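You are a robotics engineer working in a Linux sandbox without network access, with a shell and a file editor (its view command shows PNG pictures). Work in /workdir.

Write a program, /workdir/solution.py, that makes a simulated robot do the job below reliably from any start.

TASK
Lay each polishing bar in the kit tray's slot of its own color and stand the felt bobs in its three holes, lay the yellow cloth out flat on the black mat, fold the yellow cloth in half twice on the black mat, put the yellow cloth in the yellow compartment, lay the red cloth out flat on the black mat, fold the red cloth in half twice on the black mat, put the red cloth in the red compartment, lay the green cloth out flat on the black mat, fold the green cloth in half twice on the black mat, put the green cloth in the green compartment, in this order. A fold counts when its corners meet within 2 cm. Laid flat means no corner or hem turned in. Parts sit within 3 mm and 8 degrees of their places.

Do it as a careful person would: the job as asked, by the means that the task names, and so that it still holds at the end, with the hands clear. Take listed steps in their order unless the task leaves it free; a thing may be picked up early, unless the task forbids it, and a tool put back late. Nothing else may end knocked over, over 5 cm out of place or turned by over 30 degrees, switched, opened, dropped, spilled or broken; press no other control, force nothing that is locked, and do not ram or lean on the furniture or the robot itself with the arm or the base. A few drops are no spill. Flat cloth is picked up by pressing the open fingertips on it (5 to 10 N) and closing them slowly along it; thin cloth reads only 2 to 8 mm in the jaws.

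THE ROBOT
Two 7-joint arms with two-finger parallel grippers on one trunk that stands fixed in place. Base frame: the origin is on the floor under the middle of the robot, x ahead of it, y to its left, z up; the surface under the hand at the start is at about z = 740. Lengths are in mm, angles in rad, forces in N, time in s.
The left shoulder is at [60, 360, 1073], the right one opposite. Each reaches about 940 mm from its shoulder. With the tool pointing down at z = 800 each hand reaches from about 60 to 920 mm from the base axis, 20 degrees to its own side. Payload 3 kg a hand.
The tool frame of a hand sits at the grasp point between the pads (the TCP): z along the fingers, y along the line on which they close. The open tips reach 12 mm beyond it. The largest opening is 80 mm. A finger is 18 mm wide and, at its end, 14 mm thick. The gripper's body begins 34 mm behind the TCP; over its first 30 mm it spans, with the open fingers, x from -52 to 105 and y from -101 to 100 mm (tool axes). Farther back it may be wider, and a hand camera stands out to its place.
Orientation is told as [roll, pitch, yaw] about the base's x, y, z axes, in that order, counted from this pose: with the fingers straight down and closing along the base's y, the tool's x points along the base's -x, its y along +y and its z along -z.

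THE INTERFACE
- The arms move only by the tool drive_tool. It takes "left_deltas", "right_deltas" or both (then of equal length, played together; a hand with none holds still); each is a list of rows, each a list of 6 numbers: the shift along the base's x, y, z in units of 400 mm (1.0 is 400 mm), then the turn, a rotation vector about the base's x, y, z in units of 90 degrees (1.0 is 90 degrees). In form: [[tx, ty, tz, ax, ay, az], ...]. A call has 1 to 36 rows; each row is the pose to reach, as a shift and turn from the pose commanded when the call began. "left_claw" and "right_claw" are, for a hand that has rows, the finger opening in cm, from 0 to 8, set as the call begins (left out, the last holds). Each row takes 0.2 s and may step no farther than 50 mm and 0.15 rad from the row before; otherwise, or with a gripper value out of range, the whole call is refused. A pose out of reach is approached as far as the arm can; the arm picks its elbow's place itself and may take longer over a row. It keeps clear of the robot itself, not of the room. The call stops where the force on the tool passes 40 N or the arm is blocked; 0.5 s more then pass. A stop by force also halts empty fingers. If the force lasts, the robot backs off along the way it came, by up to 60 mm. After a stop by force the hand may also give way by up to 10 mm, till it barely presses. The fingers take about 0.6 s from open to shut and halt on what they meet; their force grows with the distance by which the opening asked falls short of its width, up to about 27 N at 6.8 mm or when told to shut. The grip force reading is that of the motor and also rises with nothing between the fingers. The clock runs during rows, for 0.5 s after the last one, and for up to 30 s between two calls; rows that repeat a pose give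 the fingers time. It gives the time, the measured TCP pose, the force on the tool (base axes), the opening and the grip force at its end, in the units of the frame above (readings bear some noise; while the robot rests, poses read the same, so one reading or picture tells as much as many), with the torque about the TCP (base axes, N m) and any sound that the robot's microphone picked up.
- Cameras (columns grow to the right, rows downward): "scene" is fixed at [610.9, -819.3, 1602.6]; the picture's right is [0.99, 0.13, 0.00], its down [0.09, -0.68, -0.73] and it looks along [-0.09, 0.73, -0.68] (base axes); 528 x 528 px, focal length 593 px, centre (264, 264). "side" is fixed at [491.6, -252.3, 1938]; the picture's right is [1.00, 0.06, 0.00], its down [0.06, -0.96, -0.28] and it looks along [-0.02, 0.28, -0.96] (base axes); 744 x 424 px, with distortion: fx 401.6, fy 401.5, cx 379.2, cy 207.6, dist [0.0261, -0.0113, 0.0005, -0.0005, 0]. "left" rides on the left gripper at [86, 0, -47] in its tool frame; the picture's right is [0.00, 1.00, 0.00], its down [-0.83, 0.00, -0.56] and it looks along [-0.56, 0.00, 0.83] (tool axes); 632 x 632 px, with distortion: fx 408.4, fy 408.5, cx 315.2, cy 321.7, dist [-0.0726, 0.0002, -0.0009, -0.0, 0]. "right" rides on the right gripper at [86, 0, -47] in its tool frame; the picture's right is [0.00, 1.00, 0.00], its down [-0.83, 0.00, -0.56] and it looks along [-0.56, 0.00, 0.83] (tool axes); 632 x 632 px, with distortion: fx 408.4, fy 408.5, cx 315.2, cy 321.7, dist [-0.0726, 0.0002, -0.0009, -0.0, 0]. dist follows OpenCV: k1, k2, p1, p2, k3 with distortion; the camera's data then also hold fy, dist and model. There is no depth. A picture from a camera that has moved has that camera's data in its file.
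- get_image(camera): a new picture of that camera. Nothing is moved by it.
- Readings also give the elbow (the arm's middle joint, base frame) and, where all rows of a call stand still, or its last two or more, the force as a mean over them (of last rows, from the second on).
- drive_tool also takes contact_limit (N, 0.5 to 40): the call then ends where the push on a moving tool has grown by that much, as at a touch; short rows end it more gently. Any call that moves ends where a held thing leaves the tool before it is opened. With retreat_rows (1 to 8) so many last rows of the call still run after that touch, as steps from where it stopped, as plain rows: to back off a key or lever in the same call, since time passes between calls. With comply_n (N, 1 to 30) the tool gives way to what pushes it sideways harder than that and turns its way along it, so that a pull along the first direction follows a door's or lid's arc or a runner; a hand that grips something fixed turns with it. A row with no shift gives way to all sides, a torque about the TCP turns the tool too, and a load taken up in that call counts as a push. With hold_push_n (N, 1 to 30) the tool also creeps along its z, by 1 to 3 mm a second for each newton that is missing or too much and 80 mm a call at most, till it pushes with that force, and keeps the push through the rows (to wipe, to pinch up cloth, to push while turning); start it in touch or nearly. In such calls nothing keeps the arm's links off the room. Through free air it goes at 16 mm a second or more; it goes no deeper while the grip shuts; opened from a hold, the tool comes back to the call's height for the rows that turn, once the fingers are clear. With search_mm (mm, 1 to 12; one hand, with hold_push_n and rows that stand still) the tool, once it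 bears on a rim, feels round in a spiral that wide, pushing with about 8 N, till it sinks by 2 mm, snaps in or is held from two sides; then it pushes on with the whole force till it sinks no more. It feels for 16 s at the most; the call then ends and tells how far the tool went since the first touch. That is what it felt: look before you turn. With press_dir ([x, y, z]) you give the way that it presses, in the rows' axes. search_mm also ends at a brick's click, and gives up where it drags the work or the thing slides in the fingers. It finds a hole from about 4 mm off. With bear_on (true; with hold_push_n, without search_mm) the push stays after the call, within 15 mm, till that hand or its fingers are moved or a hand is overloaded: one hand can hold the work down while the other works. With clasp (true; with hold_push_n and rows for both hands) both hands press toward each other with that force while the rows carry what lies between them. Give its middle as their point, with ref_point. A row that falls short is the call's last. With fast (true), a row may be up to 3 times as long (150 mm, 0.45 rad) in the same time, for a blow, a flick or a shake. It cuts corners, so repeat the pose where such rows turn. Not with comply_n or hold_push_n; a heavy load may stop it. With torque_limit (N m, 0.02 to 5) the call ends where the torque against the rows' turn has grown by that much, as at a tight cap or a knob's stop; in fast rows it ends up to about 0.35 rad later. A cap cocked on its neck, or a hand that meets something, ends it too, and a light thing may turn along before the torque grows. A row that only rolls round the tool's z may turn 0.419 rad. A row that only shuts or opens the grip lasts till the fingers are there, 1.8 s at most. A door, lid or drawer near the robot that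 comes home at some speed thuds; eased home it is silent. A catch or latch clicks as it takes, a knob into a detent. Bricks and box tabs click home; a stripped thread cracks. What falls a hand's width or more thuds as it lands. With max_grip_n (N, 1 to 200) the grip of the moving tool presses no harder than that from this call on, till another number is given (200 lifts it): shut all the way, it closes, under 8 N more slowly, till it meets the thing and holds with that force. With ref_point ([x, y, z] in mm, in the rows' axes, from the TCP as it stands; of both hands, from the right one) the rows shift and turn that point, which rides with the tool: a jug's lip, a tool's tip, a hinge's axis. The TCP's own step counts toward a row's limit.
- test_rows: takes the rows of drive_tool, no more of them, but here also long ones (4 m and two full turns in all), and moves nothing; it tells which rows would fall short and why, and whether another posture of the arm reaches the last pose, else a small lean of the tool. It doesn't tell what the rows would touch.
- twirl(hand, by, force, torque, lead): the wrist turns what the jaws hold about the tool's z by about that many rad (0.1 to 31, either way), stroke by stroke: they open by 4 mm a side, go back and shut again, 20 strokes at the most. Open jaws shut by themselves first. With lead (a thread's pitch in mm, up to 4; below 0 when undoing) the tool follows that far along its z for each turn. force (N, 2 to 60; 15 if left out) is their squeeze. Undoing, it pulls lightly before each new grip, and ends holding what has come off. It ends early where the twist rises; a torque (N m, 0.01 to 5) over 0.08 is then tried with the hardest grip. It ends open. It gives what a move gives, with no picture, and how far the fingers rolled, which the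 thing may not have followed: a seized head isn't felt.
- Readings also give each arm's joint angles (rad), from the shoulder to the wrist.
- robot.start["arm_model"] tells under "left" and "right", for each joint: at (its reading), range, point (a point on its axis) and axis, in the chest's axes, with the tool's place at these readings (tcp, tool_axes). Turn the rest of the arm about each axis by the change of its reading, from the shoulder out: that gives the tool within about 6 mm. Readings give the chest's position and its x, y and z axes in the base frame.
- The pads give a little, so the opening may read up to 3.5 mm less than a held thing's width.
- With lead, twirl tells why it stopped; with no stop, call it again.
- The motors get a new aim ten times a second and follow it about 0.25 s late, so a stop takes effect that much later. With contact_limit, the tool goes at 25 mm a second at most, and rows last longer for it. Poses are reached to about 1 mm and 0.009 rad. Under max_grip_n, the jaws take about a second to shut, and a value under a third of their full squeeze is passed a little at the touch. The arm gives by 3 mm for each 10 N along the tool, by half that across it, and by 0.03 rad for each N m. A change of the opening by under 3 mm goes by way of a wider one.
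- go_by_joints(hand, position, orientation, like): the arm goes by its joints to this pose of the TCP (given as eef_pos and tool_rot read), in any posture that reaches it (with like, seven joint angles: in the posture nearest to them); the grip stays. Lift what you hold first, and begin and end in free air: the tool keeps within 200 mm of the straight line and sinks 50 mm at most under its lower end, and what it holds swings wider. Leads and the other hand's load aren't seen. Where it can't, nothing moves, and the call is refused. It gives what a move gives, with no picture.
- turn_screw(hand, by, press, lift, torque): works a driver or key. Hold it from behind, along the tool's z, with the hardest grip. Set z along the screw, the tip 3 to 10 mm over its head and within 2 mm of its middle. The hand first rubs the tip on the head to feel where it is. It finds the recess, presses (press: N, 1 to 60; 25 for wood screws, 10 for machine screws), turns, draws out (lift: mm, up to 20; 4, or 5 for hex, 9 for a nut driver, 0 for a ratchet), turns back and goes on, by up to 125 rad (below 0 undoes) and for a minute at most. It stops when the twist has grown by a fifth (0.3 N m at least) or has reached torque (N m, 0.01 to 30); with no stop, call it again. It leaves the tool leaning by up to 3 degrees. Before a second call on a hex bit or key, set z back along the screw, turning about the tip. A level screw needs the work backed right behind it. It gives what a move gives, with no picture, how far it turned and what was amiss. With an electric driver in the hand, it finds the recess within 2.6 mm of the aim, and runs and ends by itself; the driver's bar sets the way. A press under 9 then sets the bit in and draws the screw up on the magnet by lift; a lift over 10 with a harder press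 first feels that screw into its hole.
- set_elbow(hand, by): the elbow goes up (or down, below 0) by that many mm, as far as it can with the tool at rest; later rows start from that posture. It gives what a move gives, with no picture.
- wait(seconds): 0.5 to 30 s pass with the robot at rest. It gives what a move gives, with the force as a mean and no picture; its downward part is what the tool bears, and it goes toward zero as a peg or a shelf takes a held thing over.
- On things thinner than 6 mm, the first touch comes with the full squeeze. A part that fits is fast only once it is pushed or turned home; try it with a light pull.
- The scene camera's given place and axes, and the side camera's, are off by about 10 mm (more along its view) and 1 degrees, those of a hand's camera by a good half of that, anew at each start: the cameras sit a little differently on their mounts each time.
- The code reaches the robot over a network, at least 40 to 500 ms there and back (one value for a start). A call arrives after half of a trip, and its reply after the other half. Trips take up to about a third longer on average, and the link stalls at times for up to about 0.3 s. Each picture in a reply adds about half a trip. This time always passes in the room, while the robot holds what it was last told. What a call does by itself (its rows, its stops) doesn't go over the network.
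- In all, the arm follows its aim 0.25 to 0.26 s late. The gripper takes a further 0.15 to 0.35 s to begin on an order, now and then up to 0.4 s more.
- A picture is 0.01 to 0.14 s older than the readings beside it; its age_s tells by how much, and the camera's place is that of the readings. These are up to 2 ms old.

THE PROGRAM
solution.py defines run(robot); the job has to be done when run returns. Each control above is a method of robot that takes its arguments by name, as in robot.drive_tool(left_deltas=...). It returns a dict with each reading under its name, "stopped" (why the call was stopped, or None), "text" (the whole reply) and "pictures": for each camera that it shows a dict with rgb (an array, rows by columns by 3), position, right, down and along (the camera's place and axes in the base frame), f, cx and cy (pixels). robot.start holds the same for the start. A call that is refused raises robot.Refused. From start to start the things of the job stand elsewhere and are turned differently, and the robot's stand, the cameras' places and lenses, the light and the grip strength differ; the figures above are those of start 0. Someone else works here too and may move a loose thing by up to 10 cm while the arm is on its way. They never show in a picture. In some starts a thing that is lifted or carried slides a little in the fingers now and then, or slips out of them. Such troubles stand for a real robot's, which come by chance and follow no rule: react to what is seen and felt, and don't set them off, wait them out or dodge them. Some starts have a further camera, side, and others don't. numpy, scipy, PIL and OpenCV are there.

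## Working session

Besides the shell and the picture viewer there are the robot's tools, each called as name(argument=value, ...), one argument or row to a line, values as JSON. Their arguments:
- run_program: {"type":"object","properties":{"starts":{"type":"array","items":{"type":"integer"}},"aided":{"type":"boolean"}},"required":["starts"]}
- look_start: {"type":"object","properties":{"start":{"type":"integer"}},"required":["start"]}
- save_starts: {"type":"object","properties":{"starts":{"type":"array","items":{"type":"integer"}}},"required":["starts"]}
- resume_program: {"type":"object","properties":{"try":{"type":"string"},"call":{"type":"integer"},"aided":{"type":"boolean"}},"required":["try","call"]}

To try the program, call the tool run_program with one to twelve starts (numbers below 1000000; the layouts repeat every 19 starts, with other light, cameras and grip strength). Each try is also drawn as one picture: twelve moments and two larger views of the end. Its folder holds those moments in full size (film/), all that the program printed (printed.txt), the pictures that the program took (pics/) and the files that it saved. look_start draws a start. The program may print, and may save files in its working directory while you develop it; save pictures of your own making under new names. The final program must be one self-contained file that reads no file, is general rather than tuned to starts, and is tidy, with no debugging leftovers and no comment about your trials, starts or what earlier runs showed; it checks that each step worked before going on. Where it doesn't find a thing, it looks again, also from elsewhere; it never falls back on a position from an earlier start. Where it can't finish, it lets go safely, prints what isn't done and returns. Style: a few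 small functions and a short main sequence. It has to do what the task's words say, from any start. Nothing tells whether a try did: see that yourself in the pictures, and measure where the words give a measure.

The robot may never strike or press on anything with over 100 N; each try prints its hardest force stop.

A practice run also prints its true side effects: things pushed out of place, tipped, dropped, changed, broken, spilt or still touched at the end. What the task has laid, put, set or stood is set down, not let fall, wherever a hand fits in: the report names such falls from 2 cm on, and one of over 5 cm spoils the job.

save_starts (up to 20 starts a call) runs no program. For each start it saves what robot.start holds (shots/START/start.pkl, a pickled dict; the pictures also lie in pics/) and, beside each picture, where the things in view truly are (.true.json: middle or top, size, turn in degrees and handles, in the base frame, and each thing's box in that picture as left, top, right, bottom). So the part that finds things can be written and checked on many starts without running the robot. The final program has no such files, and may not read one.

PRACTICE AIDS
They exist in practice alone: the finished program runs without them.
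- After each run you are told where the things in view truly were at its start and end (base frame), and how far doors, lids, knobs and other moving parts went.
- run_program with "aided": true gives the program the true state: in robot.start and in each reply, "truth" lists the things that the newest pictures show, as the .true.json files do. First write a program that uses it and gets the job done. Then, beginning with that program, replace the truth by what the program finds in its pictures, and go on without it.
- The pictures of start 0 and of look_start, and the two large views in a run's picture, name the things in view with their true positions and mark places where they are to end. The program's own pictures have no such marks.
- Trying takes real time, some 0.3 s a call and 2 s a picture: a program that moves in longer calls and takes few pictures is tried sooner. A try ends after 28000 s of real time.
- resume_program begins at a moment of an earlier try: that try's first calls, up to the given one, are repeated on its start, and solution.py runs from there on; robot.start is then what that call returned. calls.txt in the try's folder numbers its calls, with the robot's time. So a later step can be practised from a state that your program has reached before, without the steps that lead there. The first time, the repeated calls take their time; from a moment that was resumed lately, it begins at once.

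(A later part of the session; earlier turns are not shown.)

run_program(
  starts=[50,51,52,53,54,55,56,59,61,62,66,68],
)

```text
start 50: the program ran to its end; ended at 2877 s after 1362 calls; force stops 5, the hardest at 40 N; side effects: none; picture: runs/029_start50/film.png
truly, at the start (base frame, mm): felt bob middle [799.0, -73.0, 772.0], turned -102.0 degrees; felt bob middle [790.0, -112.0, 772.0], turned -102.0 degrees; felt bob middle [782.0, -151.0, 772.0], turned -102.0 degrees; white polishing bar middle [727.0, 52.0, 752.0], turned -78.0 degrees; brown polishing bar middle [706.0, -3.0, 752.0], turned -92.0 degrees; blue polishing bar middle [695.0, 126.0, 752.0], turned -87.0 degrees; yellow cloth middle [429.0, 384.0, 755.0]; black mat top [480.0, 130.0, 743.0], turned -90.0 degrees; yellow compartment top [427.0, -122.0, 746.0], turned -90.0 degrees; red cloth middle [602.0, 380.0, 753.0]; red compartment top [427.0, -288.0, 746.0], turned -90.0 degrees; green cloth middle [716.0, 237.0, 755.0]; green compartment top [593.0, -288.0, 746.0], turned -90.0 degrees; cream impeller middle [385.0, -550.0, 746.0], turned -76.0 degrees; cream impeller middle [467.0, -550.0, 746.0], turned -68.0 degrees; cream impeller middle [385.0, -635.0, 746.0], turned -90.0 degrees
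truly, at the end (base frame, mm): felt bob middle [656.0, -68.0, 780.0], turned -101.0 degrees; felt bob middle [657.0, -119.0, 780.0], turned -125.0 degrees; felt bob middle [657.0, -171.0, 780.0], turned -140.0 degrees; white polishing bar middle [594.0, -68.0, 775.0], turned -89.0 degrees; brown polishing bar middle [594.0, -121.0, 775.0], turned -89.0 degrees; blue polishing bar middle [595.0, -172.0, 775.0], turned -89.0 degrees; yellow cloth middle [425.0, -126.0, 751.0]; black mat top [480.0, 130.0, 743.0], turned -90.0 degrees; yellow compartment top [428.0, -122.0, 746.0], turned -89.0 degrees; red cloth middle [466.0, 128.0, 744.0]; red compartment top [430.0, -288.0, 746.0], turned -89.0 degrees; green cloth middle [716.0, 238.0, 755.0]; green compartment top [596.0, -286.0, 746.0], turned -89.0 degrees; red poppet middle [560.0, -489.0, 765.0], turned -90.0 degrees; hose tail middle [560.0, -545.0, 776.0], turned -90.0 degrees; cream impeller middle [467.0, -550.0, 746.0], turned -68.0 degrees
laying the brown bar: done
laying the white bar: done
laying the blue bar: done
standing bob 1: done
standing bob 2: done
standing bob 3: done
packing the yellow cloth: done
packing the red cloth: the fingers missed the lower layer
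packing the red cloth: the corners are 27 mm apart
packing the red cloth: the corners are 22 mm apart
packing the red cloth: the corners are 25 mm apart
packing the red cloth: the first fold is not neat
packing the red cloth: the second fold is not neat
packing the red cloth: the cloth does not lie flat
packing the red cloth: the cloth does not lie flat
cut off

start 51: the program ran to its end; ended at 2320 s after 1250 calls; force stops 2, the hardest at 40 N; side effects: none; picture: runs/029_start51/film.png
truly, at the start (base frame, mm): felt bob middle [749.0, -66.0, 772.0], turned -93.0 degrees; felt bob middle [747.0, -106.0, 772.0], turned -93.0 degrees; felt bob middle [745.0, -146.0, 772.0], turned -93.0 degrees; white polishing bar middle [729.0, 57.0, 752.0], turned -81.0 degrees; brown polishing bar middle [690.0, -2.0, 752.0], turned -92.0 degrees; blue polishing bar middle [732.0, 120.0, 752.0], turned -99.0 degrees; yellow cloth middle [429.0, 384.0, 755.0]; black mat top [480.0, 130.0, 743.0], turned -90.0 degrees; yellow compartment top [427.0, -122.0, 746.0], turned -90.0 degrees; red cloth middle [602.0, 380.0, 753.0]; red compartment top [427.0, -288.0, 746.0], turned -90.0 degrees; green cloth middle [716.0, 237.0, 755.0]; green compartment top [593.0, -288.0, 746.0], turned -90.0 degrees; cream impeller middle [385.0, -550.0, 746.0], turned -76.0 degrees; cream impeller middle [467.0, -550.0, 746.0], turned -68.0 degrees; cream impeller middle [385.0, -635.0, 746.0], turned -90.0 degrees
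truly, at the end (base frame, mm): felt bob middle [659.0, -71.0, 780.0], turned -93.0 degrees; felt bob middle [660.0, -123.0, 780.0], turned -133.0 degrees; felt bob middle [659.0, -175.0, 780.0], turned -132.0 degrees; white polishing bar middle [597.0, -70.0, 775.0], turned -90.0 degrees; brown polishing bar middle [597.0, -124.0, 775.0], turned -90.0 degrees; blue polishing bar middle [596.0, -174.0, 775.0], turned -90.0 degrees; yellow cloth middle [428.0, -121.0, 751.0]; black mat top [480.0, 130.0, 743.0], turned -90.0 degrees; yellow compartment top [430.0, -122.0, 746.0], turned -90.0 degrees; red cloth middle [425.0, -291.0, 750.0]; red compartment top [430.0, -288.0, 746.0], turned -90.0 degrees; green cloth middle [592.0, -291.0, 750.0]; green compartment top [596.0, -289.0, 746.0], turned -90.0 degrees; red poppet middle [560.0, -489.0, 765.0], turned -90.0 degrees; hose tail middle [560.0, -545.0, 776.0], turned -90.0 degrees; cream impeller middle [467.0, -550.0, 746.0], turned -68.0 degrees
laying the brown bar: done
laying the white bar: done
laying the blue bar: done
standing bob 1: done
standing bob 2: done
standing bob 3: done
packing the yellow cloth: the corners are 33 mm apart
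packing the yellow cloth: the corners are 37 mm apart
packing the yellow cloth: done
packing the red cloth: the corners are 32 mm apart
packing the red cloth: done
packing the green cloth: done
the kit is packed

start 52: the program ran to its end; ended at 1947 s after 1062 calls; force stops 6, the hardest at 40 N; side effects: none; picture: runs/029_start52/film.png
truly, at the start (base frame, mm): felt bob middle [775.0, -22.0, 772.0], turned -89.0 degrees; felt bob middle [776.0, -62.0, 772.0], turned -89.0 degrees; felt bob middle [777.0, -102.0, 772.0], turned -89.0 degrees; white polishing bar middle [723.0, 61.0, 752.0], turned -80.0 degrees; brown polishing bar middle [677.0, 1.0, 752.0], turned -95.0 degrees; blue polishing bar middle [728.0, 134.0, 752.0], turned -92.0 degrees; yellow cloth middle [430.0, 384.0, 755.0]; black mat top [480.0, 130.0, 743.0], turned -90.0 degrees; yellow compartment top [427.0, -122.0, 746.0], turned -90.0 degrees; red cloth middle [602.0, 380.0, 753.0]; red compartment top [427.0, -288.0, 746.0], turned -90.0 degrees; green cloth middle [716.0, 236.0, 755.0]; green compartment top [593.0, -288.0, 746.0], turned -90.0 degrees; polishing kit tray middle [510.0, -205.0, 757.0], turned -90.0 degrees; narrow drilled block middle [776.0, -62.0, 751.0], turned -89.0 degrees
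truly, at the end (base frame, mm): felt bob middle [656.0, -175.0, 780.0], turned -53.0 degrees; felt bob middle [656.0, -122.0, 780.0], turned -50.0 degrees; felt bob middle [657.0, -71.0, 780.0], turned -90.0 degrees; white polishing bar middle [594.0, -70.0, 775.0], turned -90.0 degrees; brown polishing bar middle [594.0, -123.0, 775.0], turned -91.0 degrees; blue polishing bar middle [593.0, -174.0, 775.0], turned -90.0 degrees; yellow cloth middle [426.0, -119.0, 750.0]; black mat top [480.0, 130.0, 743.0], turned -90.0 degrees; yellow compartment top [428.0, -120.0, 746.0], turned -91.0 degrees; red cloth middle [421.0, -289.0, 750.0]; red compartment top [426.0, -286.0, 746.0], turned -91.0 degrees; green cloth middle [588.0, -289.0, 751.0]; green compartment top [592.0, -288.0, 746.0], turned -91.0 degrees; red poppet middle [560.0, -489.0, 765.0], turned -90.0 degrees; hose tail middle [560.0, -545.0, 776.0], turned -90.0 degrees; cream impeller middle [467.0, -550.0, 746.0], turned -68.0 degrees
laying the brown bar: done
laying the white bar: done
laying the blue bar: done
standing bob 1: done
standing bob 2: done
standing bob 3: done
packing the yellow cloth: the corners are 27 mm apart
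packing the yellow cloth: done
packing the red cloth: done
packing the green cloth: the hands do not get to the cloth
packing the green cloth: the second fold is not neat
packing the green cloth: done
the kit is packed

start 53: the program ran to its end; ended at 2755 s after 1269 calls; force stops 26, the hardest at 40 N; side effects: none; picture: runs/029_start53/film.png
truly, at the start (base frame, mm): felt bob middle [712.0, -91.0, 772.0], turned -108.0 degrees; felt bob middle [700.0, -129.0, 772.0], turned -108.0 degrees; felt bob middle [688.0, -167.0, 772.0], turned -108.0 degrees; white polishing bar middle [676.0, 103.0, 752.0], turned -84.0 degrees; brown polishing bar middle [640.0, 48.0, 752.0], turned -92.0 degrees; blue polishing bar middle [694.0, 154.0, 752.0], turned -88.0 degrees; yellow cloth middle [380.0, 434.0, 755.0]; black mat top [430.0, 180.0, 743.0], turned -90.0 degrees; yellow compartment top [377.0, -72.0, 746.0], turned -90.0 degrees; red cloth middle [552.0, 430.0, 753.0]; red compartment top [377.0, -238.0, 746.0], turned -90.0 degrees; green cloth middle [666.0, 286.0, 755.0]; green compartment top [543.0, -238.0, 746.0], turned -90.0 degrees; polishing kit tray middle [460.0, -155.0, 757.0], turned -90.0 degrees
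truly, at the end (base frame, mm): felt bob middle [609.0, -21.0, 780.0], turned -108.0 degrees; felt bob middle [607.0, -73.0, 780.0], turned -149.0 degrees; felt bob middle [607.0, -125.0, 780.0], turned -150.0 degrees; white polishing bar middle [545.0, -21.0, 775.0], turned -90.0 degrees; brown polishing bar middle [544.0, -72.0, 775.0], turned -90.0 degrees; blue polishing bar middle [544.0, -124.0, 775.0], turned -90.0 degrees; yellow cloth middle [376.0, -74.0, 751.0]; black mat top [430.0, 180.0, 743.0], turned -90.0 degrees; yellow compartment top [379.0, -71.0, 746.0], turned -91.0 degrees; red cloth middle [424.0, 177.0, 745.0]; red compartment top [377.0, -237.0, 746.0], turned -91.0 degrees; green cloth middle [666.0, 288.0, 755.0]; green compartment top [543.0, -238.0, 746.0], turned -91.0 degrees; red poppet middle [510.0, -439.0, 765.0], turned -90.0 degrees; hose tail middle [510.0, -495.0, 776.0], turned -90.0 degrees; small drilled block middle [510.0, -465.0, 751.0], turned -90.0 degrees
laying the brown bar: done
laying the white bar: done
laying the blue bar: done
standing bob 1: done
standing bob 2: done
standing bob 3: done
packing the yellow cloth: the first fold is not neat
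packing the yellow cloth: the second fold is not neat
packing the yellow cloth: the first fold is not neat
packing the yellow cloth: done
packing the red cloth: the cloth does not lie neatly in its compartment
packing the red cloth: the cloth does not lie flat
packing the red cloth: the cloth does not lie flat
cut off

start 54: the program ran to its end; ended at 1962 s after 973 calls; force stops 3, the hardest at 40 N; side effects: none; picture: runs/029_start54/film.png
truly, at the start (base frame, mm): felt bob middle [784.0, -5.0, 772.0], turned -86.0 degrees; felt bob middle [786.0, -45.0, 772.0], turned -86.0 degrees; felt bob middle [789.0, -85.0, 772.0], turned -86.0 degrees; white polishing bar middle [729.0, 58.0, 752.0], turned -76.0 degrees; brown polishing bar middle [686.0, 1.0, 752.0], turned -91.0 degrees; blue polishing bar middle [695.0, 145.0, 752.0], turned -90.0 degrees; yellow cloth middle [429.0, 384.0, 755.0]; black mat top [480.0, 130.0, 743.0], turned -90.0 degrees; yellow compartment top [427.0, -122.0, 746.0], turned -90.0 degrees; red cloth middle [602.0, 380.0, 753.0]; red compartment top [427.0, -288.0, 746.0], turned -90.0 degrees; green cloth middle [716.0, 237.0, 755.0]; green compartment top [593.0, -288.0, 746.0], turned -90.0 degrees; polishing kit tray middle [510.0, -205.0, 757.0], turned -90.0 degrees; narrow drilled block middle [786.0, -45.0, 751.0], turned -86.0 degrees; red poppet middle [560.0, -489.0, 765.0], turned -90.0 degrees
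truly, at the end (base frame, mm): felt bob middle [659.0, -174.0, 780.0], turned -48.0 degrees; felt bob middle [659.0, -121.0, 780.0], turned -49.0 degrees; felt bob middle [659.0, -70.0, 780.0], turned -86.0 degrees; white polishing bar middle [597.0, -70.0, 775.0], turned -90.0 degrees; brown polishing bar middle [597.0, -122.0, 775.0], turned -90.0 degrees; blue polishing bar middle [596.0, -173.0, 775.0], turned -89.0 degrees; yellow cloth middle [430.0, -120.0, 753.0]; black mat top [480.0, 130.0, 743.0], turned -90.0 degrees; yellow compartment top [430.0, -122.0, 746.0], turned -90.0 degrees; red cloth middle [429.0, -293.0, 751.0]; red compartment top [430.0, -288.0, 746.0], turned -90.0 degrees; green cloth middle [598.0, -291.0, 750.0]; green compartment top [596.0, -288.0, 746.0], turned -90.0 degrees; red poppet middle [560.0, -489.0, 765.0], turned -90.0 degrees; hose tail middle [560.0, -545.0, 776.0], turned -90.0 degrees; cream impeller middle [467.0, -550.0, 746.0], turned -68.0 degrees
laying the brown bar: done
laying the white bar: done
laying the blue bar: done
standing bob 1: done
standing bob 2: done
standing bob 3: done
packing the yellow cloth: the corners are 19 mm apart
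packing the yellow cloth: done
packing the red cloth: done
packing the green cloth: the cloth does not lie flat
packing the green cloth: done
the kit is packed

start 55: the program ran to its end; ended at 2988 s after 1590 calls; force stops 0; side effects: none; picture: runs/029_start55/film.png
truly, at the start (base frame, mm): felt bob middle [811.0, -42.0, 772.0], turned -106.0 degrees; felt bob middle [800.0, -80.0, 772.0], turned -106.0 degrees; felt bob middle [789.0, -119.0, 772.0], turned -106.0 degrees; white polishing bar middle [784.0, 115.0, 752.0], turned -91.0 degrees; brown polishing bar middle [789.0, 52.0, 752.0], turned -88.0 degrees; blue polishing bar middle [764.0, 173.0, 752.0], turned -109.0 degrees; yellow cloth middle [479.0, 434.0, 755.0]; black mat top [530.0, 180.0, 743.0], turned -90.0 degrees; yellow compartment top [477.0, -72.0, 746.0], turned -90.0 degrees; red cloth middle [652.0, 430.0, 753.0]; red compartment top [477.0, -238.0, 746.0], turned -90.0 degrees; green cloth middle [766.0, 287.0, 755.0]; green compartment top [643.0, -238.0, 746.0], turned -90.0 degrees; polishing kit tray middle [560.0, -155.0, 757.0], turned -90.0 degrees; narrow drilled block middle [800.0, -80.0, 751.0], turned -106.0 degrees; red poppet middle [610.0, -439.0, 765.0], turned -90.0 degrees
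truly, at the end (base frame, mm): felt bob middle [711.0, -18.0, 780.0], turned -106.0 degrees; felt bob middle [711.0, -70.0, 780.0], turned -146.0 degrees; felt bob middle [710.0, -122.0, 780.0], turned -147.0 degrees; white polishing bar middle [649.0, -18.0, 775.0], turned -90.0 degrees; brown polishing bar middle [648.0, -70.0, 775.0], turned -90.0 degrees; blue polishing bar middle [649.0, -121.0, 775.0], turned -90.0 degrees; yellow cloth middle [480.0, -69.0, 751.0]; black mat top [530.0, 180.0, 743.0], turned -90.0 degrees; yellow compartment top [482.0, -68.0, 746.0], turned -90.0 degrees; red cloth middle [476.0, -236.0, 751.0]; red compartment top [481.0, -234.0, 746.0], turned -90.0 degrees; green cloth middle [553.0, 199.0, 747.0]; green compartment top [647.0, -235.0, 746.0], turned -90.0 degrees; cream impeller middle [435.0, -500.0, 746.0], turned -76.0 degrees; cream impeller middle [517.0, -500.0, 746.0], turned -68.0 degrees; hose tail middle [610.0, -495.0, 776.0], turned -90.0 degrees
laying the brown bar: done
laying the white bar: done
laying the blue bar: done
standing bob 1: done
standing bob 2: done
standing bob 3: done
packing the yellow cloth: the corners are 26 mm apart
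packing the yellow cloth: the corners are 18 mm apart
packing the yellow cloth: done
packing the red cloth: the first fold is not neat
packing the red cloth: the fingers missed the lower layer
clearing the hands: stopped in row 16 (right hand): the held thing left the tool; the commanded pose is now the measured one
packing the red cloth: done
packing the green cloth: the second fold is not neat
packing the green cloth: the cloth does not lie neatly in its compartment
packing the green cloth: the second fold is not neat
cut off

start 56: the program ran to its end; ended at 2860 s after 1563 calls; force stops 5, the hardest at 40 N; side effects: none; picture: runs/029_start56/film.png
truly, at the start (base frame, mm): felt bob middle [761.0, -108.0, 772.0], turned -74.0 degrees; felt bob middle [772.0, -146.0, 772.0], turned -74.0 degrees; felt bob middle [783.0, -185.0, 772.0], turned -74.0 degrees; white polishing bar middle [728.0, 70.0, 752.0], turned -93.0 degrees; brown polishing bar middle [706.0, 8.0, 752.0], turned -95.0 degrees; blue polishing bar middle [696.0, 130.0, 752.0], turned -95.0 degrees; yellow cloth middle [429.0, 384.0, 755.0]; black mat top [480.0, 130.0, 743.0], turned -90.0 degrees; yellow compartment top [427.0, -122.0, 746.0], turned -90.0 degrees; red cloth middle [602.0, 380.0, 753.0]; red compartment top [427.0, -288.0, 746.0], turned -90.0 degrees; green cloth middle [716.0, 237.0, 755.0]; green compartment top [593.0, -288.0, 746.0], turned -90.0 degrees; polishing kit tray middle [510.0, -205.0, 757.0], turned -90.0 degrees; narrow drilled block middle [772.0, -146.0, 751.0], turned -74.0 degrees
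truly, at the end (base frame, mm): felt bob middle [656.0, -175.0, 780.0], turned -33.0 degrees; felt bob middle [657.0, -122.0, 780.0], turned -34.0 degrees; felt bob middle [658.0, -71.0, 780.0], turned -76.0 degrees; white polishing bar middle [595.0, -70.0, 775.0], turned -90.0 degrees; brown polishing bar middle [594.0, -122.0, 775.0], turned -90.0 degrees; blue polishing bar middle [594.0, -173.0, 775.0], turned -90.0 degrees; yellow cloth middle [426.0, -122.0, 750.0]; black mat top [480.0, 130.0, 743.0], turned -90.0 degrees; yellow compartment top [428.0, -121.0, 746.0], turned -90.0 degrees; red cloth middle [415.0, -290.0, 749.0]; red compartment top [427.0, -287.0, 746.0], turned -90.0 degrees; green cloth middle [594.0, -285.0, 750.0]; green compartment top [593.0, -288.0, 746.0], turned -90.0 degrees; red poppet middle [560.0, -489.0, 765.0], turned -90.0 degrees; hose tail middle [560.0, -545.0, 776.0], turned -90.0 degrees; cream impeller middle [385.0, -550.0, 746.0], turned -76.0 degrees
laying the brown bar: done
laying the white bar: done
laying the blue bar: done
standing bob 1: done
standing bob 2: done
standing bob 3: done
packing the yellow cloth: a corner is turned in
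packing the yellow cloth: a corner is turned in
packing the yellow cloth: the hanging cloth shows no tip
packing the yellow cloth: a corner is turned in
packing the yellow cloth: the second fold is not neat
packing the yellow cloth: the corners are 18 mm apart
packing the yellow cloth: the second fold is not neat
packing the yellow cloth: the cloth does not lie flat
packing the yellow cloth: done
packing the red cloth: done
packing the green cloth: done
the kit is packed

start 59: the program ran to its end; ended at 1960 s after 1071 calls; force stops 2, the hardest at 40 N; side effects: none; picture: runs/029_start59/film.png
truly, at the start (base frame, mm): felt bob middle [797.0, 0.0, 772.0], turned -66.0 degrees; felt bob middle [813.0, -36.0, 772.0], turned -66.0 degrees; felt bob middle [830.0, -73.0, 772.0], turned -66.0 degrees; white polishing bar middle [690.0, 58.0, 752.0], turned -87.0 degrees; brown polishing bar middle [701.0, 1.0, 752.0], turned -83.0 degrees; blue polishing bar middle [735.0, 131.0, 752.0], turned -77.0 degrees; yellow cloth middle [429.0, 384.0, 755.0]; black mat top [480.0, 130.0, 743.0], turned -90.0 degrees; yellow compartment top [427.0, -122.0, 746.0], turned -90.0 degrees; red cloth middle [602.0, 380.0, 753.0]; red compartment top [427.0, -288.0, 746.0], turned -90.0 degrees; green cloth middle [716.0, 237.0, 755.0]; green compartment top [593.0, -288.0, 746.0], turned -90.0 degrees; cream impeller middle [385.0, -550.0, 746.0], turned -76.0 degrees; cream impeller middle [467.0, -550.0, 746.0], turned -68.0 degrees; cream impeller middle [385.0, -635.0, 746.0], turned -90.0 degrees
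truly, at the end (base frame, mm): felt bob middle [656.0, -171.0, 780.0], turned -47.0 degrees; felt bob middle [656.0, -119.0, 780.0], turned -65.0 degrees; felt bob middle [656.0, -67.0, 780.0], turned -65.0 degrees; white polishing bar middle [594.0, -69.0, 775.0], turned -90.0 degrees; brown polishing bar middle [594.0, -121.0, 775.0], turned -90.0 degrees; blue polishing bar middle [593.0, -172.0, 775.0], turned -89.0 degrees; yellow cloth middle [428.0, -122.0, 751.0]; black mat top [480.0, 130.0, 743.0], turned -90.0 degrees; yellow compartment top [428.0, -121.0, 746.0], turned -90.0 degrees; red cloth middle [431.0, -293.0, 750.0]; red compartment top [428.0, -287.0, 746.0], turned -90.0 degrees; green cloth middle [594.0, -290.0, 751.0]; green compartment top [594.0, -286.0, 746.0], turned -90.0 degrees; red poppet middle [560.0, -489.0, 765.0], turned -90.0 degrees; hose tail middle [560.0, -545.0, 776.0], turned -90.0 degrees; cream impeller middle [467.0, -550.0, 746.0], turned -68.0 degrees
laying the brown bar: done
laying the white bar: done
laying the blue bar: done
standing bob 1: done
standing bob 2: done
standing bob 3: done
packing the yellow cloth: the corners are 18 mm apart
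packing the yellow cloth: done
packing the red cloth: done
packing the green cloth: the cloth does not lie flat
packing the green cloth: a corner is turned in
packing the green cloth: done
the kit is packed

start 61: the program ran to its end; ended at 2993 s after 1539 calls; force stops 6, the hardest at 40 N; side effects: none; picture: runs/029_start61/film.png
truly, at the start (base frame, mm): felt bob middle [762.0, -127.0, 772.0], turned -100.0 degrees; felt bob middle [755.0, -166.0, 772.0], turned -100.0 degrees; felt bob middle [748.0, -206.0, 772.0], turned -100.0 degrees; white polishing bar middle [693.0, 59.0, 752.0], turned -78.0 degrees; brown polishing bar middle [731.0, 0.0, 752.0], turned -95.0 degrees; blue polishing bar middle [741.0, 124.0, 752.0], turned -82.0 degrees; yellow cloth middle [429.0, 384.0, 755.0]; black mat top [480.0, 130.0, 743.0], turned -90.0 degrees; yellow compartment top [427.0, -122.0, 746.0], turned -90.0 degrees; red cloth middle [602.0, 380.0, 753.0]; red compartment top [427.0, -288.0, 746.0], turned -90.0 degrees; green cloth middle [716.0, 237.0, 755.0]; green compartment top [593.0, -288.0, 746.0], turned -90.0 degrees; polishing kit tray middle [510.0, -205.0, 757.0], turned -90.0 degrees; narrow drilled block middle [755.0, -166.0, 751.0], turned -100.0 degrees
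truly, at the end (base frame, mm): felt bob middle [658.0, -71.0, 780.0], turned -101.0 degrees; felt bob middle [658.0, -122.0, 780.0], turned -141.0 degrees; felt bob middle [658.0, -173.0, 780.0], turned -139.0 degrees; white polishing bar middle [595.0, -70.0, 775.0], turned -90.0 degrees; brown polishing bar middle [594.0, -122.0, 775.0], turned -90.0 degrees; blue polishing bar middle [595.0, -173.0, 775.0], turned -90.0 degrees; yellow cloth middle [499.0, 146.0, 752.0]; black mat top [480.0, 130.0, 743.0], turned -90.0 degrees; yellow compartment top [429.0, -121.0, 746.0], turned -90.0 degrees; red cloth middle [602.0, 380.0, 753.0]; red compartment top [428.0, -287.0, 746.0], turned -90.0 degrees; green cloth middle [716.0, 238.0, 755.0]; green compartment top [594.0, -288.0, 746.0], turned -90.0 degrees; red poppet middle [560.0, -489.0, 765.0], turned -90.0 degrees; hose tail middle [560.0, -545.0, 776.0], turned -90.0 degrees; cream impeller middle [467.0, -550.0, 746.0], turned -68.0 degrees
laying the brown bar: the fingers missed the bar
laying the brown bar: the tray is not in sight
laying the brown bar: done
laying the white bar: done
laying the blue bar: stopped in row 1 (left hand): the held thing left the tool; the commanded pose is now the measured one
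laying the blue bar: done
standing bob 1: done
standing bob 2: done
standing bob 3: done
packing the yellow cloth: a corner is turned in
packing the yellow cloth: a corner is turned in
packing the yellow cloth: the second fold is not neat
packing the yellow cloth: the cloth does not lie neatly in its compartment
packing the yellow cloth: the corners are 20 mm apart
packing the yellow cloth: the cloth does not lie neatly in its compartment
packing the yellow cloth: the cloth does not lie neatly in its compartment
packing the yellow cloth: the second fold is not neat
cut off

start 62: the program ran to its end; ended at 2032 s after 1124 calls; force stops 2, the hardest at 40 N; side effects: none; picture: runs/029_start62/film.png
truly, at the start (base frame, mm): felt bob middle [762.0, -82.0, 772.0], turned -62.0 degrees; felt bob middle [781.0, -117.0, 772.0], turned -62.0 degrees; felt bob middle [800.0, -152.0, 772.0], turned -62.0 degrees; white polishing bar middle [717.0, 60.0, 752.0], turned -82.0 degrees; brown polishing bar middle [701.0, 3.0, 752.0], turned -83.0 degrees; blue polishing bar middle [699.0, 124.0, 752.0], turned -73.0 degrees; yellow cloth middle [430.0, 384.0, 755.0]; black mat top [480.0, 130.0, 743.0], turned -90.0 degrees; yellow compartment top [427.0, -122.0, 746.0], turned -90.0 degrees; red cloth middle [602.0, 380.0, 753.0]; red compartment top [427.0, -288.0, 746.0], turned -90.0 degrees; green cloth middle [716.0, 236.0, 755.0]; green compartment top [593.0, -288.0, 746.0], turned -90.0 degrees; polishing kit tray middle [510.0, -205.0, 757.0], turned -90.0 degrees; narrow drilled block middle [781.0, -117.0, 751.0], turned -62.0 degrees; red poppet middle [560.0, -489.0, 765.0], turned -90.0 degrees
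truly, at the end (base frame, mm): felt bob middle [659.0, -170.0, 780.0], turned -39.0 degrees; felt bob middle [658.0, -117.0, 780.0], turned -39.0 degrees; felt bob middle [659.0, -65.0, 780.0], turned -55.0 degrees; white polishing bar middle [596.0, -66.0, 775.0], turned -90.0 degrees; brown polishing bar middle [595.0, -118.0, 775.0], turned -89.0 degrees; blue polishing bar middle [596.0, -169.0, 775.0], turned -90.0 degrees; yellow cloth middle [427.0, -118.0, 751.0]; black mat top [480.0, 130.0, 743.0], turned -90.0 degrees; yellow compartment top [429.0, -118.0, 746.0], turned -90.0 degrees; red cloth middle [432.0, -292.0, 751.0]; red compartment top [430.0, -284.0, 746.0], turned -90.0 degrees; green cloth middle [598.0, -286.0, 751.0]; green compartment top [596.0, -284.0, 746.0], turned -90.0 degrees; red poppet middle [560.0, -489.0, 765.0], turned -90.0 degrees; hose tail middle [560.0, -545.0, 776.0], turned -90.0 degrees; cream impeller middle [467.0, -550.0, 746.0], turned -68.0 degrees
laying the brown bar: the fingers missed the bar
laying the brown bar: done
laying the white bar: done
laying the blue bar: done
standing bob 1: done
standing bob 2: done
standing bob 3: done
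packing the yellow cloth: a corner is turned in
packing the yellow cloth: done
packing the red cloth: done
packing the green cloth: the cloth does not lie neatly in its compartment
packing the green cloth: stopped in row 3 (left hand): the force on the tool passed its limit at 40 N (the readings are from after the stop); the commanded pose is now the measured one
packing the green cloth: done
the kit is packed

start 66: the program ran to its end; ended at 1993 s after 1021 calls; force stops 0; side effects: none; picture: runs/029_start66/film.png
truly, at the start (base frame, mm): felt bob middle [776.0, -63.0, 772.0], turned -120.0 degrees; felt bob middle [756.0, -98.0, 772.0], turned -120.0 degrees; felt bob middle [736.0, -132.0, 772.0], turned -120.0 degrees; white polishing bar middle [691.0, 50.0, 752.0], turned -83.0 degrees; brown polishing bar middle [690.0, -2.0, 752.0], turned -92.0 degrees; blue polishing bar middle [737.0, 112.0, 752.0], turned -79.0 degrees; yellow cloth middle [429.0, 384.0, 755.0]; black mat top [480.0, 130.0, 743.0], turned -90.0 degrees; yellow compartment top [427.0, -122.0, 746.0], turned -90.0 degrees; red cloth middle [602.0, 380.0, 753.0]; red compartment top [427.0, -288.0, 746.0], turned -90.0 degrees; green cloth middle [716.0, 237.0, 755.0]; green compartment top [593.0, -288.0, 746.0], turned -90.0 degrees; polishing kit tray middle [510.0, -205.0, 757.0], turned -90.0 degrees; narrow drilled block middle [756.0, -98.0, 751.0], turned -120.0 degrees; red poppet middle [560.0, -489.0, 765.0], turned -90.0 degrees
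truly, at the end (base frame, mm): felt bob middle [659.0, -71.0, 780.0], turned -121.0 degrees; felt bob middle [658.0, -122.0, 780.0], turned -141.0 degrees; felt bob middle [659.0, -175.0, 780.0], turned -140.0 degrees; white polishing bar middle [596.0, -70.0, 775.0], turned -90.0 degrees; brown polishing bar middle [596.0, -123.0, 775.0], turned -90.0 degrees; blue polishing bar middle [596.0, -174.0, 775.0], turned -90.0 degrees; yellow cloth middle [430.0, -123.0, 750.0]; black mat top [480.0, 130.0, 743.0], turned -90.0 degrees; yellow compartment top [430.0, -121.0, 746.0], turned -90.0 degrees; red cloth middle [427.0, -286.0, 751.0]; red compartment top [428.0, -287.0, 746.0], turned -90.0 degrees; green cloth middle [595.0, -292.0, 751.0]; green compartment top [594.0, -288.0, 746.0], turned -90.0 degrees; red poppet middle [560.0, -489.0, 765.0], turned -90.0 degrees; hose tail middle [560.0, -545.0, 776.0], turned -90.0 degrees; cream impeller middle [467.0, -550.0, 746.0], turned -68.0 degrees
laying the brown bar: done
laying the white bar: done
laying the blue bar: done
standing bob 1: done
standing bob 2: done
standing bob 3: done
packing the yellow cloth: the second fold is not neat
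packing the yellow cloth: done
packing the red cloth: the cloth does not lie flat
packing the red cloth: done
packing the green cloth: the second fold is not neat
packing the green cloth: done
the kit is packed

start 68: the program ran to its end; ended at 1927 s after 1037 calls; force stops 1, the hardest at 40 N; side effects: none; picture: runs/029_start68/film.png
truly, at the start (base frame, mm): felt bob middle [727.0, -145.0, 772.0], turned -94.0 degrees; felt bob middle [724.0, -184.0, 772.0], turned -94.0 degrees; felt bob middle [721.0, -224.0, 772.0], turned -94.0 degrees; white polishing bar middle [723.0, 64.0, 752.0], turned -84.0 degrees; brown polishing bar middle [712.0, 13.0, 752.0], turned -88.0 degrees; blue polishing bar middle [713.0, 138.0, 752.0], turned -93.0 degrees; yellow cloth middle [429.0, 384.0, 755.0]; black mat top [480.0, 130.0, 743.0], turned -90.0 degrees; yellow compartment top [427.0, -122.0, 746.0], turned -90.0 degrees; red cloth middle [602.0, 380.0, 753.0]; red compartment top [427.0, -288.0, 746.0], turned -90.0 degrees; green cloth middle [716.0, 237.0, 755.0]; green compartment top [593.0, -288.0, 746.0], turned -90.0 degrees; polishing kit tray middle [510.0, -205.0, 757.0], turned -90.0 degrees; narrow drilled block middle [724.0, -184.0, 751.0], turned -94.0 degrees; red poppet middle [560.0, -489.0, 765.0], turned -90.0 degrees
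truly, at the end (base frame, mm): felt bob middle [659.0, -70.0, 780.0], turned -96.0 degrees; felt bob middle [659.0, -122.0, 780.0], turned -135.0 degrees; felt bob middle [658.0, -174.0, 780.0], turned -133.0 degrees; white polishing bar middle [597.0, -69.0, 775.0], turned -91.0 degrees; brown polishing bar middle [595.0, -121.0, 775.0], turned -91.0 degrees; blue polishing bar middle [594.0, -172.0, 775.0], turned -91.0 degrees; yellow cloth middle [426.0, -117.0, 751.0]; black mat top [480.0, 130.0, 743.0], turned -90.0 degrees; yellow compartment top [429.0, -117.0, 746.0], turned -91.0 degrees; red cloth middle [423.0, -283.0, 750.0]; red compartment top [426.0, -283.0, 746.0], turned -91.0 degrees; green cloth middle [587.0, -287.0, 751.0]; green compartment top [592.0, -286.0, 746.0], turned -91.0 degrees; red poppet middle [560.0, -489.0, 765.0], turned -90.0 degrees; hose tail middle [560.0, -545.0, 776.0], turned -90.0 degrees; cream impeller middle [467.0, -550.0, 746.0], turned -68.0 degrees
laying the brown bar: done
laying the white bar: done
laying the blue bar: done
standing bob 1: done
standing bob 2: done
standing bob 3: done
packing the yellow cloth: done
packing the red cloth: the corners are 21 mm apart
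packing the red cloth: done
packing the green cloth: the second fold is not neat
packing the green cloth: done
the kit is packed
```

```bash
cd /workdir && python3 tmp/s2.py 029 50 51 52 53 54 55 56 59 61 62 66 68 | sed -E 's/Q\[[0-9,]*\]//g; s/,2.00,/,/; s/ L[0-9]+//g; s/ U[0-9]+:0.00//; s/ DONE [a-z]+ True.*/ DONE/; s/yellow/y/; s/red/r/; s/green/g/; s/\.50 T/ T/' | tr -d '\n' | sed -E 's/FLAT! +/| /g; s/  t([0-9]+) V/\n/g' | cut -c1-230
```

```text
50 
 y,6,8 T47:.45 O48:.79 A49:.86 d50:1[12,10,12,13]s4 | F51:.51s4 B52:0 B53:13 F55:.26 P127x126b0 G14 CL57:7.60 CL57:6.50 H6.50 ST58:[-1.7,-2.2,0.0] P125x121b0 G12 DONE
 r,10,6 T67:.63 O68:.75 A69:.91 d70:1[12,10,15,11]s4 | F71:.52s3 B72:0 B73:16 U74:1.00 !the fingers missed the lower layer
 r,10,8 T82:.53 O83:.84 A84:.89 d85:1[12,10,13,13]s4 | F86:.51s16 B87:4 B88:14 F90:.27 P135x127b0 G14 CL92:3.10 H3.10 ST93:[-7.5,0.6,0.0] P135x122b3 G26 !the corners are 27 mm apart
 r,6,6 T110:.48 O111:.88 A112:.93 d113:1[10,13,10,11]s4 | F114:.52s4 B115:0 B116:15 F118:.26 P129x126b1 G22 !the corners are 22 mm apart
 r,6,8 T130:.51 O131:.83 A132:.88 d133:1[10,12,10,13]s5 | F134:.52s5 B135:0 B136:11 B137:17 F139:.26 P135x125b0 G24 !the corners are 25 mm apart
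 r,10,6 T148:.52 O149:.85 A150:.91 d151:1[8,12,10,12]s3 | F152:.53s24 !the first fold is not neat
 r,10,8 T160:.48 O161:.84 A162:.90 d163:1[14,13,11,12]s5 | F164:.52s3 B165:0 B166:17 F168:.28 P137x136b11 !the second fold is not neat
 r,6,6 T176:.55 O177:.43 !the cloth does not lie flat
 r,6,8 T185:.49 O186:.85 A187:.89 d188:1[12,9,10,18]s8 A189:.91 d190:1[12,10,10,19]s6 !the cloth does not lie flat51 
 y,6,8 T53:.47 O54:.74 A55:.88 d56:1[14,12,8,13]s4 | F57:.51s5 B58:6 B59:16 F61:.26 P135x123b0 G33 !the corners are 33 mm apart
 y,10,6 T76:.39 T83:.57 O84:.73 A85:.83 d86:.98[11,11,13,11]s6 | F87:.51s8 B88:0 B89:16 U90:0.03 F91:.28 P136x136b0 G36 !the corners are 37 mm apart
 y,10,8 T106:.41 T113:.47 O114:.78 A115:.87 d116:.99[13,10,12,11]s4 | F117:.50s5 B118:0 B119:18 F121:.26 P125x125b1 G4 CL123:7.80 CL123:6.10 H6.00 ST124:[-1.3,3.3,0.0] P126x119b0 G0 DONE
 r,6,6 T133:.52 O134:.82 A135:.96 d136:1[17,12,9,11]s6 | F137:.52s4 B138:0 B139:15 U140:0.03 F141:.26 P128x126b0 G11 CL143:2.70 H2.70 ST144:[-2.0,-6.3,0.0] P133x122b1 G32 !the corners are 32 mm apart
 r,6,8 T161:.54 O162:.81 A163:.89 d164:1[12,12,12,12]s5 | F165:.52s7 B166:0 B167:17 F169:.27 P129x128b1 G7 CL171:7.80 CL171:5.60 H5.50 ST172:[-4.7,-1.1,0.0] P124x120b1 G5 DONE
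 g,10,6 T183:.48 O184:.81 A185:.90 d186:1[12,12,10,13]s5 | F187:.52s3 B188:0 B189:16 F191:.27 P128x127b1 G7 CL193:7.70 CL193:6.10 H6.00 ST194:[-2.8,-1.3,0.0] P123x121b0 G6 DONE52 
 y,10,6 T50:.57 O51:.76 A52:.86 d53:.99[11,11,12,14]s7 | F54:.51s5 B55:5 B56:12 B57:19 F59:.25 P128x124b0 G27 !the corners are 27 mm apart
 y,10,8 T68:.63 O69:.80 A70:.84 d71:.99[13,10,12,12]s3 | F72:.51s6 B73:0 B74:11 B75:15 F77:.26 P127x127b0 G6 CL79:6.20 H6.10 ST80:[-1.1,6.0,0.0] P137x123b0 G8 DONE
 r,6,6 T92:.56 O93:.98 A94:.89 d95:1[12,14,12,12]s4 | F96:.52s6 B97:0 B98:16 F100:.26 P129x127b1 G5 CL102:7.60 CL102:6.90 H6.60 ST103:[-3.0,-1.3,0.0] P124x117b1 G5 DONE
 g,6,8 T114:.55 O115:.58 !the hands do not get to the cloth
 g,10,6 T123:.46 O124:.63 A125:.81 d126:.99[12,13,12,10]s4 | F127:.52s5 B128:0 B129:11 B130:12 B131:16 F133:.30 P149x131b5 !the second fold is not neat
 g,10,8 T141:.53 O142:.81 A143:.90 d144:1[10,13,9,13]s5 | F145:.52s6 B146:5 B147:13 F149:.27 P129x127b1 G13 CL151:7.10 H7.10 ST152:[-0.9,1.2,0.0] P124x118b0 G8 DONE53 
 y,6,6 T47:.50 O48:.76 A49:.89 d50:.97[14,13,10,15]s12 A51:.88 d52:1[13,13,10,12]s4 | F53:.32s40 !the first fold is not neat
 y,6,8 T70:.49 O71:.74 A72:.88 d73:1[13,11,14,10]s5 | F74:.51s14 B75:5 B76:17 F78:.27 P131x129b8 !the second fold is not neat
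 y,10,6 T86:.45 O87:.79 A88:.84 d89:.98[8,14,10,19]s10 A90:.82 d91:.99[9,15,10,14]s5 | F92:.33s22 !the first fold is not neat
 y,10,8 T106:.34 T116:.38 T123:.46 O124:.75 A125:.89 d126:1[12,10,13,13]s5 | F127:.51s4 B128:0 B129:15 F131:.26 P127x127b0 G12 CL133:7.20 H6.80 ST134:[-1.5,-2.4,0.0] P127x121b0 G12 DONE
 r,6,6 T143:.60 O144:.87 A145:.90 d146:1[10,11,12,12]s2 | F147:.52s6 B148:0 B149:16 F151:.26 P131x128b1 G14 CL153:3.70 H3.20 ST154:[1.2,5.7,0.0] P137x132b18 !the cloth does not lie neatly in its compa
 r,6,8 T170:.46 O171:.49 !the cloth does not lie flat
 r,10,6 T179:.48 O180:.74 A181:.80 d182:1[10,11,12,9]s4 A183:.83 d184:.99[11,8,13,12]s5 !the cloth does not lie flat54 
 y,10,8 T47:.45 O48:.80 A49:.89 d50:.98[14,12,9,8]s4 | F51:.51s5 B52:0 B53:12 B54:16 F56:.26 P130x126b1 G18 !the corners are 19 mm apart
 y,6,6 T68:.50 O69:.87 A70:.88 d71:1[11,12,11,13]s3 | F72:.51s4 B73:0 B74:13 F76:.27 P131x129b1 G11 CL78:2.60 H2.60 ST79:[-0.5,4.3,0.0] P140x129b5 G16 DONE
 r,6,8 T97:.49 O98:.78 A99:.90 d100:1[13,15,10,13]s5 | F101:.52s5 B102:0 B103:12 B104:17 F106:.26 P128x127b1 G6 CL108:5.90 H5.90 ST109:[-1.7,-3.6,0.0] P122x120b1 G6 DONE
 g,10,6 T120:.51 O121:.70 A122:.77 d123:.90[14,14,17,16]s11 A124:.84 d125:.96[13,14,10,15]s11 !the cloth does not lie flat
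 g,10,8 T133:.50 O134:.86 A135:.87 d136:1[15,10,9,14]s6 | F137:.51s7 B138:0 B139:18 F141:.27 P128x128b0 G4 CL143:5.30 H5.20 ST144:[4.2,-1.0,0.0] P123x117b0 G5 DONE55 
 y,10,6 T47:.50 O48:.79 A49:.89 d50:1[12,10,11,13]s4 | F51:.51s5 B52:0 B53:12 B54:17 F56:.27 P134x130b2 G16 CL58:3.30 H3.30 ST59:[-5.6,-5.6,0.0] P135x121b7 G25 !the corners are 26 mm apart
 y,10,8 T73:.46 O74:.80 A75:.92 d76:.99[14,13,10,11]s5 | F77:.50s5 B78:0 B79:16 F81:.27 P130x128b0 G8 CL83:3.40 H3.10 ST84:[7.4,-5.6,0.0] P141x134b0 G17 !the corners are 18 mm apart
 y,6,6 T101:.46 O102:.78 A103:.89 d104:1[10,10,9,12]s4 | F105:.51s4 B106:0 B107:15 F109:.26 P128x125b0 G14 CL111:6.30 H6.20 ST112:[-1.3,-0.0,0.0] P126x121b1 G13 DONE
 r,6,8 T121:.53 O122:.85 A123:.91 d124:1[12,12,10,16]s8 | F125:.54s15 !the first fold is not neat
 r,10,6 T142:.50 O143:.79 A144:.87 d145:1[12,13,9,9]s4 | F146:.52s4 B147:0 B148:14 U149:0.78 !the fingers missed the lower layer !(right hand): the held thing left the tool
 r,10,8 T163:.46 O164:.84 A165:.91 d166:1[12,15,10,13]s4 | F167:.52s6 B168:0 B169:17 F171:.26 P128x127b0 G12 CL173:7.00 H6.90 ST174:[-3.3,-1.3,0.0] P123x118b0 G12 DONE
 g,6,6 T185:.48 O186:.81 A187:.91 d188:1[12,13,10,12]s4 | F189:.53s4 B190:0 B191:14 F193:.28 P134x128b6 !the second fold is not neat
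 g,6,8 T201:.51 O202:.77 A203:.86 d204:1[14,10,9,12]s4 | F205:.52s4 B206:0 B207:15 F209:.27 P130x128b2 G10 CL211:7.60 CL211:2.90 H2.90 ST212:[5.8,6.7,0.0] P139x137b11 !the cloth does not lie neatly in its compa
 g,10,6 T228:.49 O229:.72 A230:.92 d231:1[9,13,10,10]s5 | F232:.52s4 B233:0 B234:18 F236:.28 P135x131b9 !the second fold is not neat56 
 y,10,8 T47:.55 O48:.68 A49:.76 d50:.90[17,10,14,13]s11 A51:.80 d52:.97[34,10,10,10]s15 !a corner is turned in
 y,6,6 T60:.31 T67:.47 O68:.78 A69:.88 d70:.99[12,12,10,27]s10 !a corner is turned in
 y,6,8.50 !the hanging cloth shows no tip
 y,10,6 T82:.48 O83:.80 A84:.95 d85:.99[20,14,10,10]s13 !a corner is turned in
 y,10,8 T93:.52 O94:.99 A95:.86 d96:1[12,10,12,13]s6 | F97:.51s6 B98:0 B99:16 F101:.28 P144x136b15 !the second fold is not neat
 y,6,6 T112:.50 O113:.76 A114:.84 d115:.99[13,10,14,12]s9 A116:.85 d117:1[10,10,15,13]s5 | F118:.51s11 B119:0 B120:14 F122:.26 P129x127b0 G13 CL124:8.40 CL124:6.70 H6.30 ST125:[0.6,-2.2,0.0] P127x121b2 G18 !the corners are 18 mm a
 y,6,8 T139:.49 O140:.77 A141:.88 d142:1[16,12,11,13]s5 | F143:.51s5 B144:0 B145:17 F147:.26 P133x130b9 !the second fold is not neat
 y,10,6 T155:.45 O156:.35 !the cloth does not lie flat
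 y,10,8 T164:.49 O165:.81 A166:.84 d167:1[12,12,14,16]s7 | F168:.51s4 B169:0 B170:16 U171:0.03 F172:.26 P126x125b0 G11 CL174:6.30 H6.30 ST175:[0.9,1.8,0.0] P125x121b0 G7 DONE
 r,6,6 T184:.52 O185:.81 A186:.90 d187:1[12,10,10,13]s6 | F188:.53s6 B189:0 B190:15 F192:.27 P130x130b3 G8 CL194:6.50 H3.70 ST195:[-13.6,-0.6,0.0] P130x127b0 G7 DONE
 g,6,8 T206:.48 O207:.98 A208:.90 d209:1[12,8,10,12]s5 | F210:.52s6 B211:4 B212:13 F214:.28 P132x131b1 G9 CL216:3.10 H3.20 ST217:[1.0,6.8,0.0] P133x125b3 G15 DONE59 
 y,6,6 T47:.51 O48:.75 A49:.87 d50:.99[11,10,10,12]s4 | F51:.50s6 B52:0 B53:14 F55:.26 P127x126b1 G13 CL57:3.50 H3.00 ST58:[-4.1,7.0,0.0] P139x137b7 G18 !the corners are 18 mm apart
 y,6,8 T72:.48 O73:.69 A74:.85 d75:.99[10,12,10,10]s4 | F76:.51s5 B77:0 B78:17 F80:.26 P129x127b0 G10 CL82:7.20 H6.50 ST83:[-1.0,-0.2,0.0] P126x122b0 G10 DONE
 r,10,6 T107:.47 O108:.88 A109:.85 d110:1[10,12,12,9]s4 | F111:.52s5 B112:0 B113:15 F115:.26 P133x127b0 G15 CL117:3.30 H3.30 ST118:[3.3,-5.4,0.0] P133x121b0 G12 DONE
 g,10,8 T129:.59 O130:.66 A131:.71 A132:.65 !the cloth does not lie flat
 g,6,6 T140:.52 O141:.80 A142:.80 d143:.99[9,25,12,12]s7 !a corner is turned in
 g,6,8 T151:.57 O152:.81 A153:.90 d154:1[11,12,16,13]s2 | F155:.52s3 B156:0 B157:16 F159:.26 P129x128b0 G14 CL161:8.40 CL161:6.50 H6.40 ST162:[0.0,-3.5,0.0] P124x121b1 G11 DONE61  !the fingers missed the bar !the tray is not in si
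 y,6,6 T65:.47 O66:.68 A67:.92 d68:.99[14,10,8,9]s10 A69:.94 d70:1[34,12,10,12]s16 !a corner is turned in
 y,6,8 T78:.53 O79:.79 A80:.88 d81:.99[13,10,10,29]s11 !a corner is turned in
 y,10,6 T89:.49 O90:.78 A91:.88 d92:.99[10,11,10,12]s4 | F93:.51s4 B94:0 B95:13 F97:.27 P131x130b7 !the second fold is not neat
 y,10,8 T105:.52 O106:.67 A107:.85 d108:1[19,10,9,13]s8 A109:.89 d110:1[12,12,10,13]s4 | F111:.51s4 B112:0 B113:13 F115:.26 P129x127b0 G10 CL117:3.30 H3.60 ST118:[-3.0,-5.6,0.0] P140x124b25 !the cloth does not lie neatly in its co
 y,6,6 T131:.52 O132:.79 A133:.87 d134:1[12,9,14,12]s3 | F135:.51s6 B136:0 B137:17 F139:.26 P134x126b1 G7 CL141:4.80 H3.40 ST142:[-2.2,-9.9,0.0] P135x129b6 G19 !the corners are 20 mm apart
 y,6,8 T171:.51 O172:.96 A173:.86 d174:1[13,12,9,12]s5 | F175:.51s6 B176:0 B177:14 F179:.26 P126x126b0 G7 CL181:2.60 H2.60 ST182:[-2.9,-0.7,0.0] P135x134b11 !the cloth does not lie neatly in its compa
 y,10,6 T195:.47 O196:.80 A197:.85 d198:1[14,9,9,10]s6 | F199:.51s5 B200:0 B201:14 F203:.27 P131x127b0 G8 CL205:3.30 H3.20 ST206:[2.7,0.7,0.0] P133x131b16 !the cloth does not lie neatly in its compa
 y,10,8 T225:.56 O226:.81 A227:.84 d228:.99[12,9,10,13]s3 | F229:.51s9 B230:0 B231:12 B232:15 F234:.24 P128x121b6 !the second fold is not neat62  !the fingers missed the bar
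 y,6,6 T50:.48 O51:.95 A52:.85 d53:1[24,9,13,13]s9 !a corner is turned in
 y,6,8 T61:.53 O62:.97 A63:.81 d64:.99[8,9,10,15]s5 | F65:.50s6 B66:6 B67:14 F69:.26 P128x125b0 G15 CL71:8.20 CL71:6.50 H6.10 ST72:[-1.1,1.2,0.0] P126x118b1 G13 DONE
 r,10,6 T81:.50 O82:.86 A83:.89 d84:1[9,16,10,12]s4 | F85:.51s3 B86:0 B87:16 F89:.27 P130x127b1 G5 CL91:3.10 H3.30 ST92:[2.2,-8.6,0.0] P129x124b1 G9 DONE
 g,10,8 T103:.48 O104:.87 A105:.93 d106:1[12,12,9,12]s4 | F107:.52s9 B108:9 B109:15 F111:.26 P130x128b0 G9 CL113:6.50 H2.80 ST114:[-13.1,-1.5,0.0] P143x131b18 !the cloth does not lie neatly in its compa
 g,6,6 T139:.43 !(left hand): the force on the tool passed 
 g,6,8 T159:.54 O160:.79 A161:.94 d162:1[10,10,12,18]s9 A163:.88 d164:1[13,12,10,16]s7 | F165:.52s4 B166:0 B167:13 F169:.26 P128x126b0 G9 CL171:4.90 H4.80 ST172:[4.7,-0.9,0.0] P125x120b0 G5 DONE66 
 y,6,6 T47:.53 O48:.81 A49:.89 d50:1[13,10,11,12]s5 | F51:.51s5 B52:0 B53:12 B54:16 F56:.28 P141x131b3 !the second fold is not neat
 y,6,8 T64:.48 O65:.78 A66:.87 d67:.99[13,12,11,14]s4 | F68:.51s5 B69:0 B70:13 F72:.26 P127x127b0 G8 CL74:8.50 CL74:6.00 H5.90 ST75:[1.5,-0.1,0.0] P127x123b0 G7 DONE
 r,10,6 T93:.56 O94:.41 !the cloth does not lie flat
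 r,10,8 T102:.62 O103:.86 A104:.91 d105:1[10,12,12,16]s6 | F106:.52s5 B107:0 B108:16 F110:.27 P129x128b0 G10 CL112:7.70 CL112:6.50 H6.30 ST113:[-3.0,2.9,0.0] P127x119b0 G12 DONE
 g,6,6 T124:.48 O125:.87 A126:.90 d127:1[13,13,9,12]s3 | F128:.52s4 B129:0 B130:13 F132:.28 P139x131b13 !the second fold is not neat
 g,6,8 T140:.49 O141:.87 A142:.90 d143:1[13,13,9,12]s3 | F144:.53s4 B145:0 B146:15 F148:.28 P131x129b0 G8 CL150:3.00 H3.00 ST151:[-1.0,-1.4,0.0] P135x125b8 G14 DONE68 
 y,10,6 T47:.52 O48:.78 A49:.85 d50:1[13,12,10,13]s9 A51:.85 d52:1[13,13,9,10]s8 | F53:.51s5 B54:0 B55:13 F57:.26 P127x126b0 G10 CL59:6.90 H6.80 ST60:[-2.8,0.8,0.0] P131x121b0 G12 DONE
 r,10,8 T69:.56 O70:.82 A71:.90 d72:1[12,11,10,15]s5 | F73:.52s6 B74:0 B75:15 F77:.27 P132x129b0 G15 CL79:3.30 H3.30 ST80:[-2.8,-4.3,0.0] P135x125b2 G20 !the corners are 21 mm apart
 r,6,6 T97:.50 O98:.87 A99:.90 d100:1[11,14,10,13]s3 | F101:.52s6 B102:0 B103:13 F105:.27 P130x129b1 G8 CL107:7.00 H6.80 ST108:[-3.1,2.3,0.0] P126x120b0 G5 DONE
 g,6,8 T125:.57 O126:.83 A127:.90 d128:1[10,11,12,13]s5 | F129:.52s4 B130:0 B131:11 B132:15 F134:.34 P156x150b22 !the second fold is not neat
 g,10,6 T145:.54 O146:.64 A147:.78 d148:1[17,10,10,13]s6 | F149:.53s5 B150:0 B151:13 F153:.27 P128x128b1 G13 CL155:6.60 H6.60 ST156:[-4.8,0.7,0.0] P124x118b0 G13 DONE
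```

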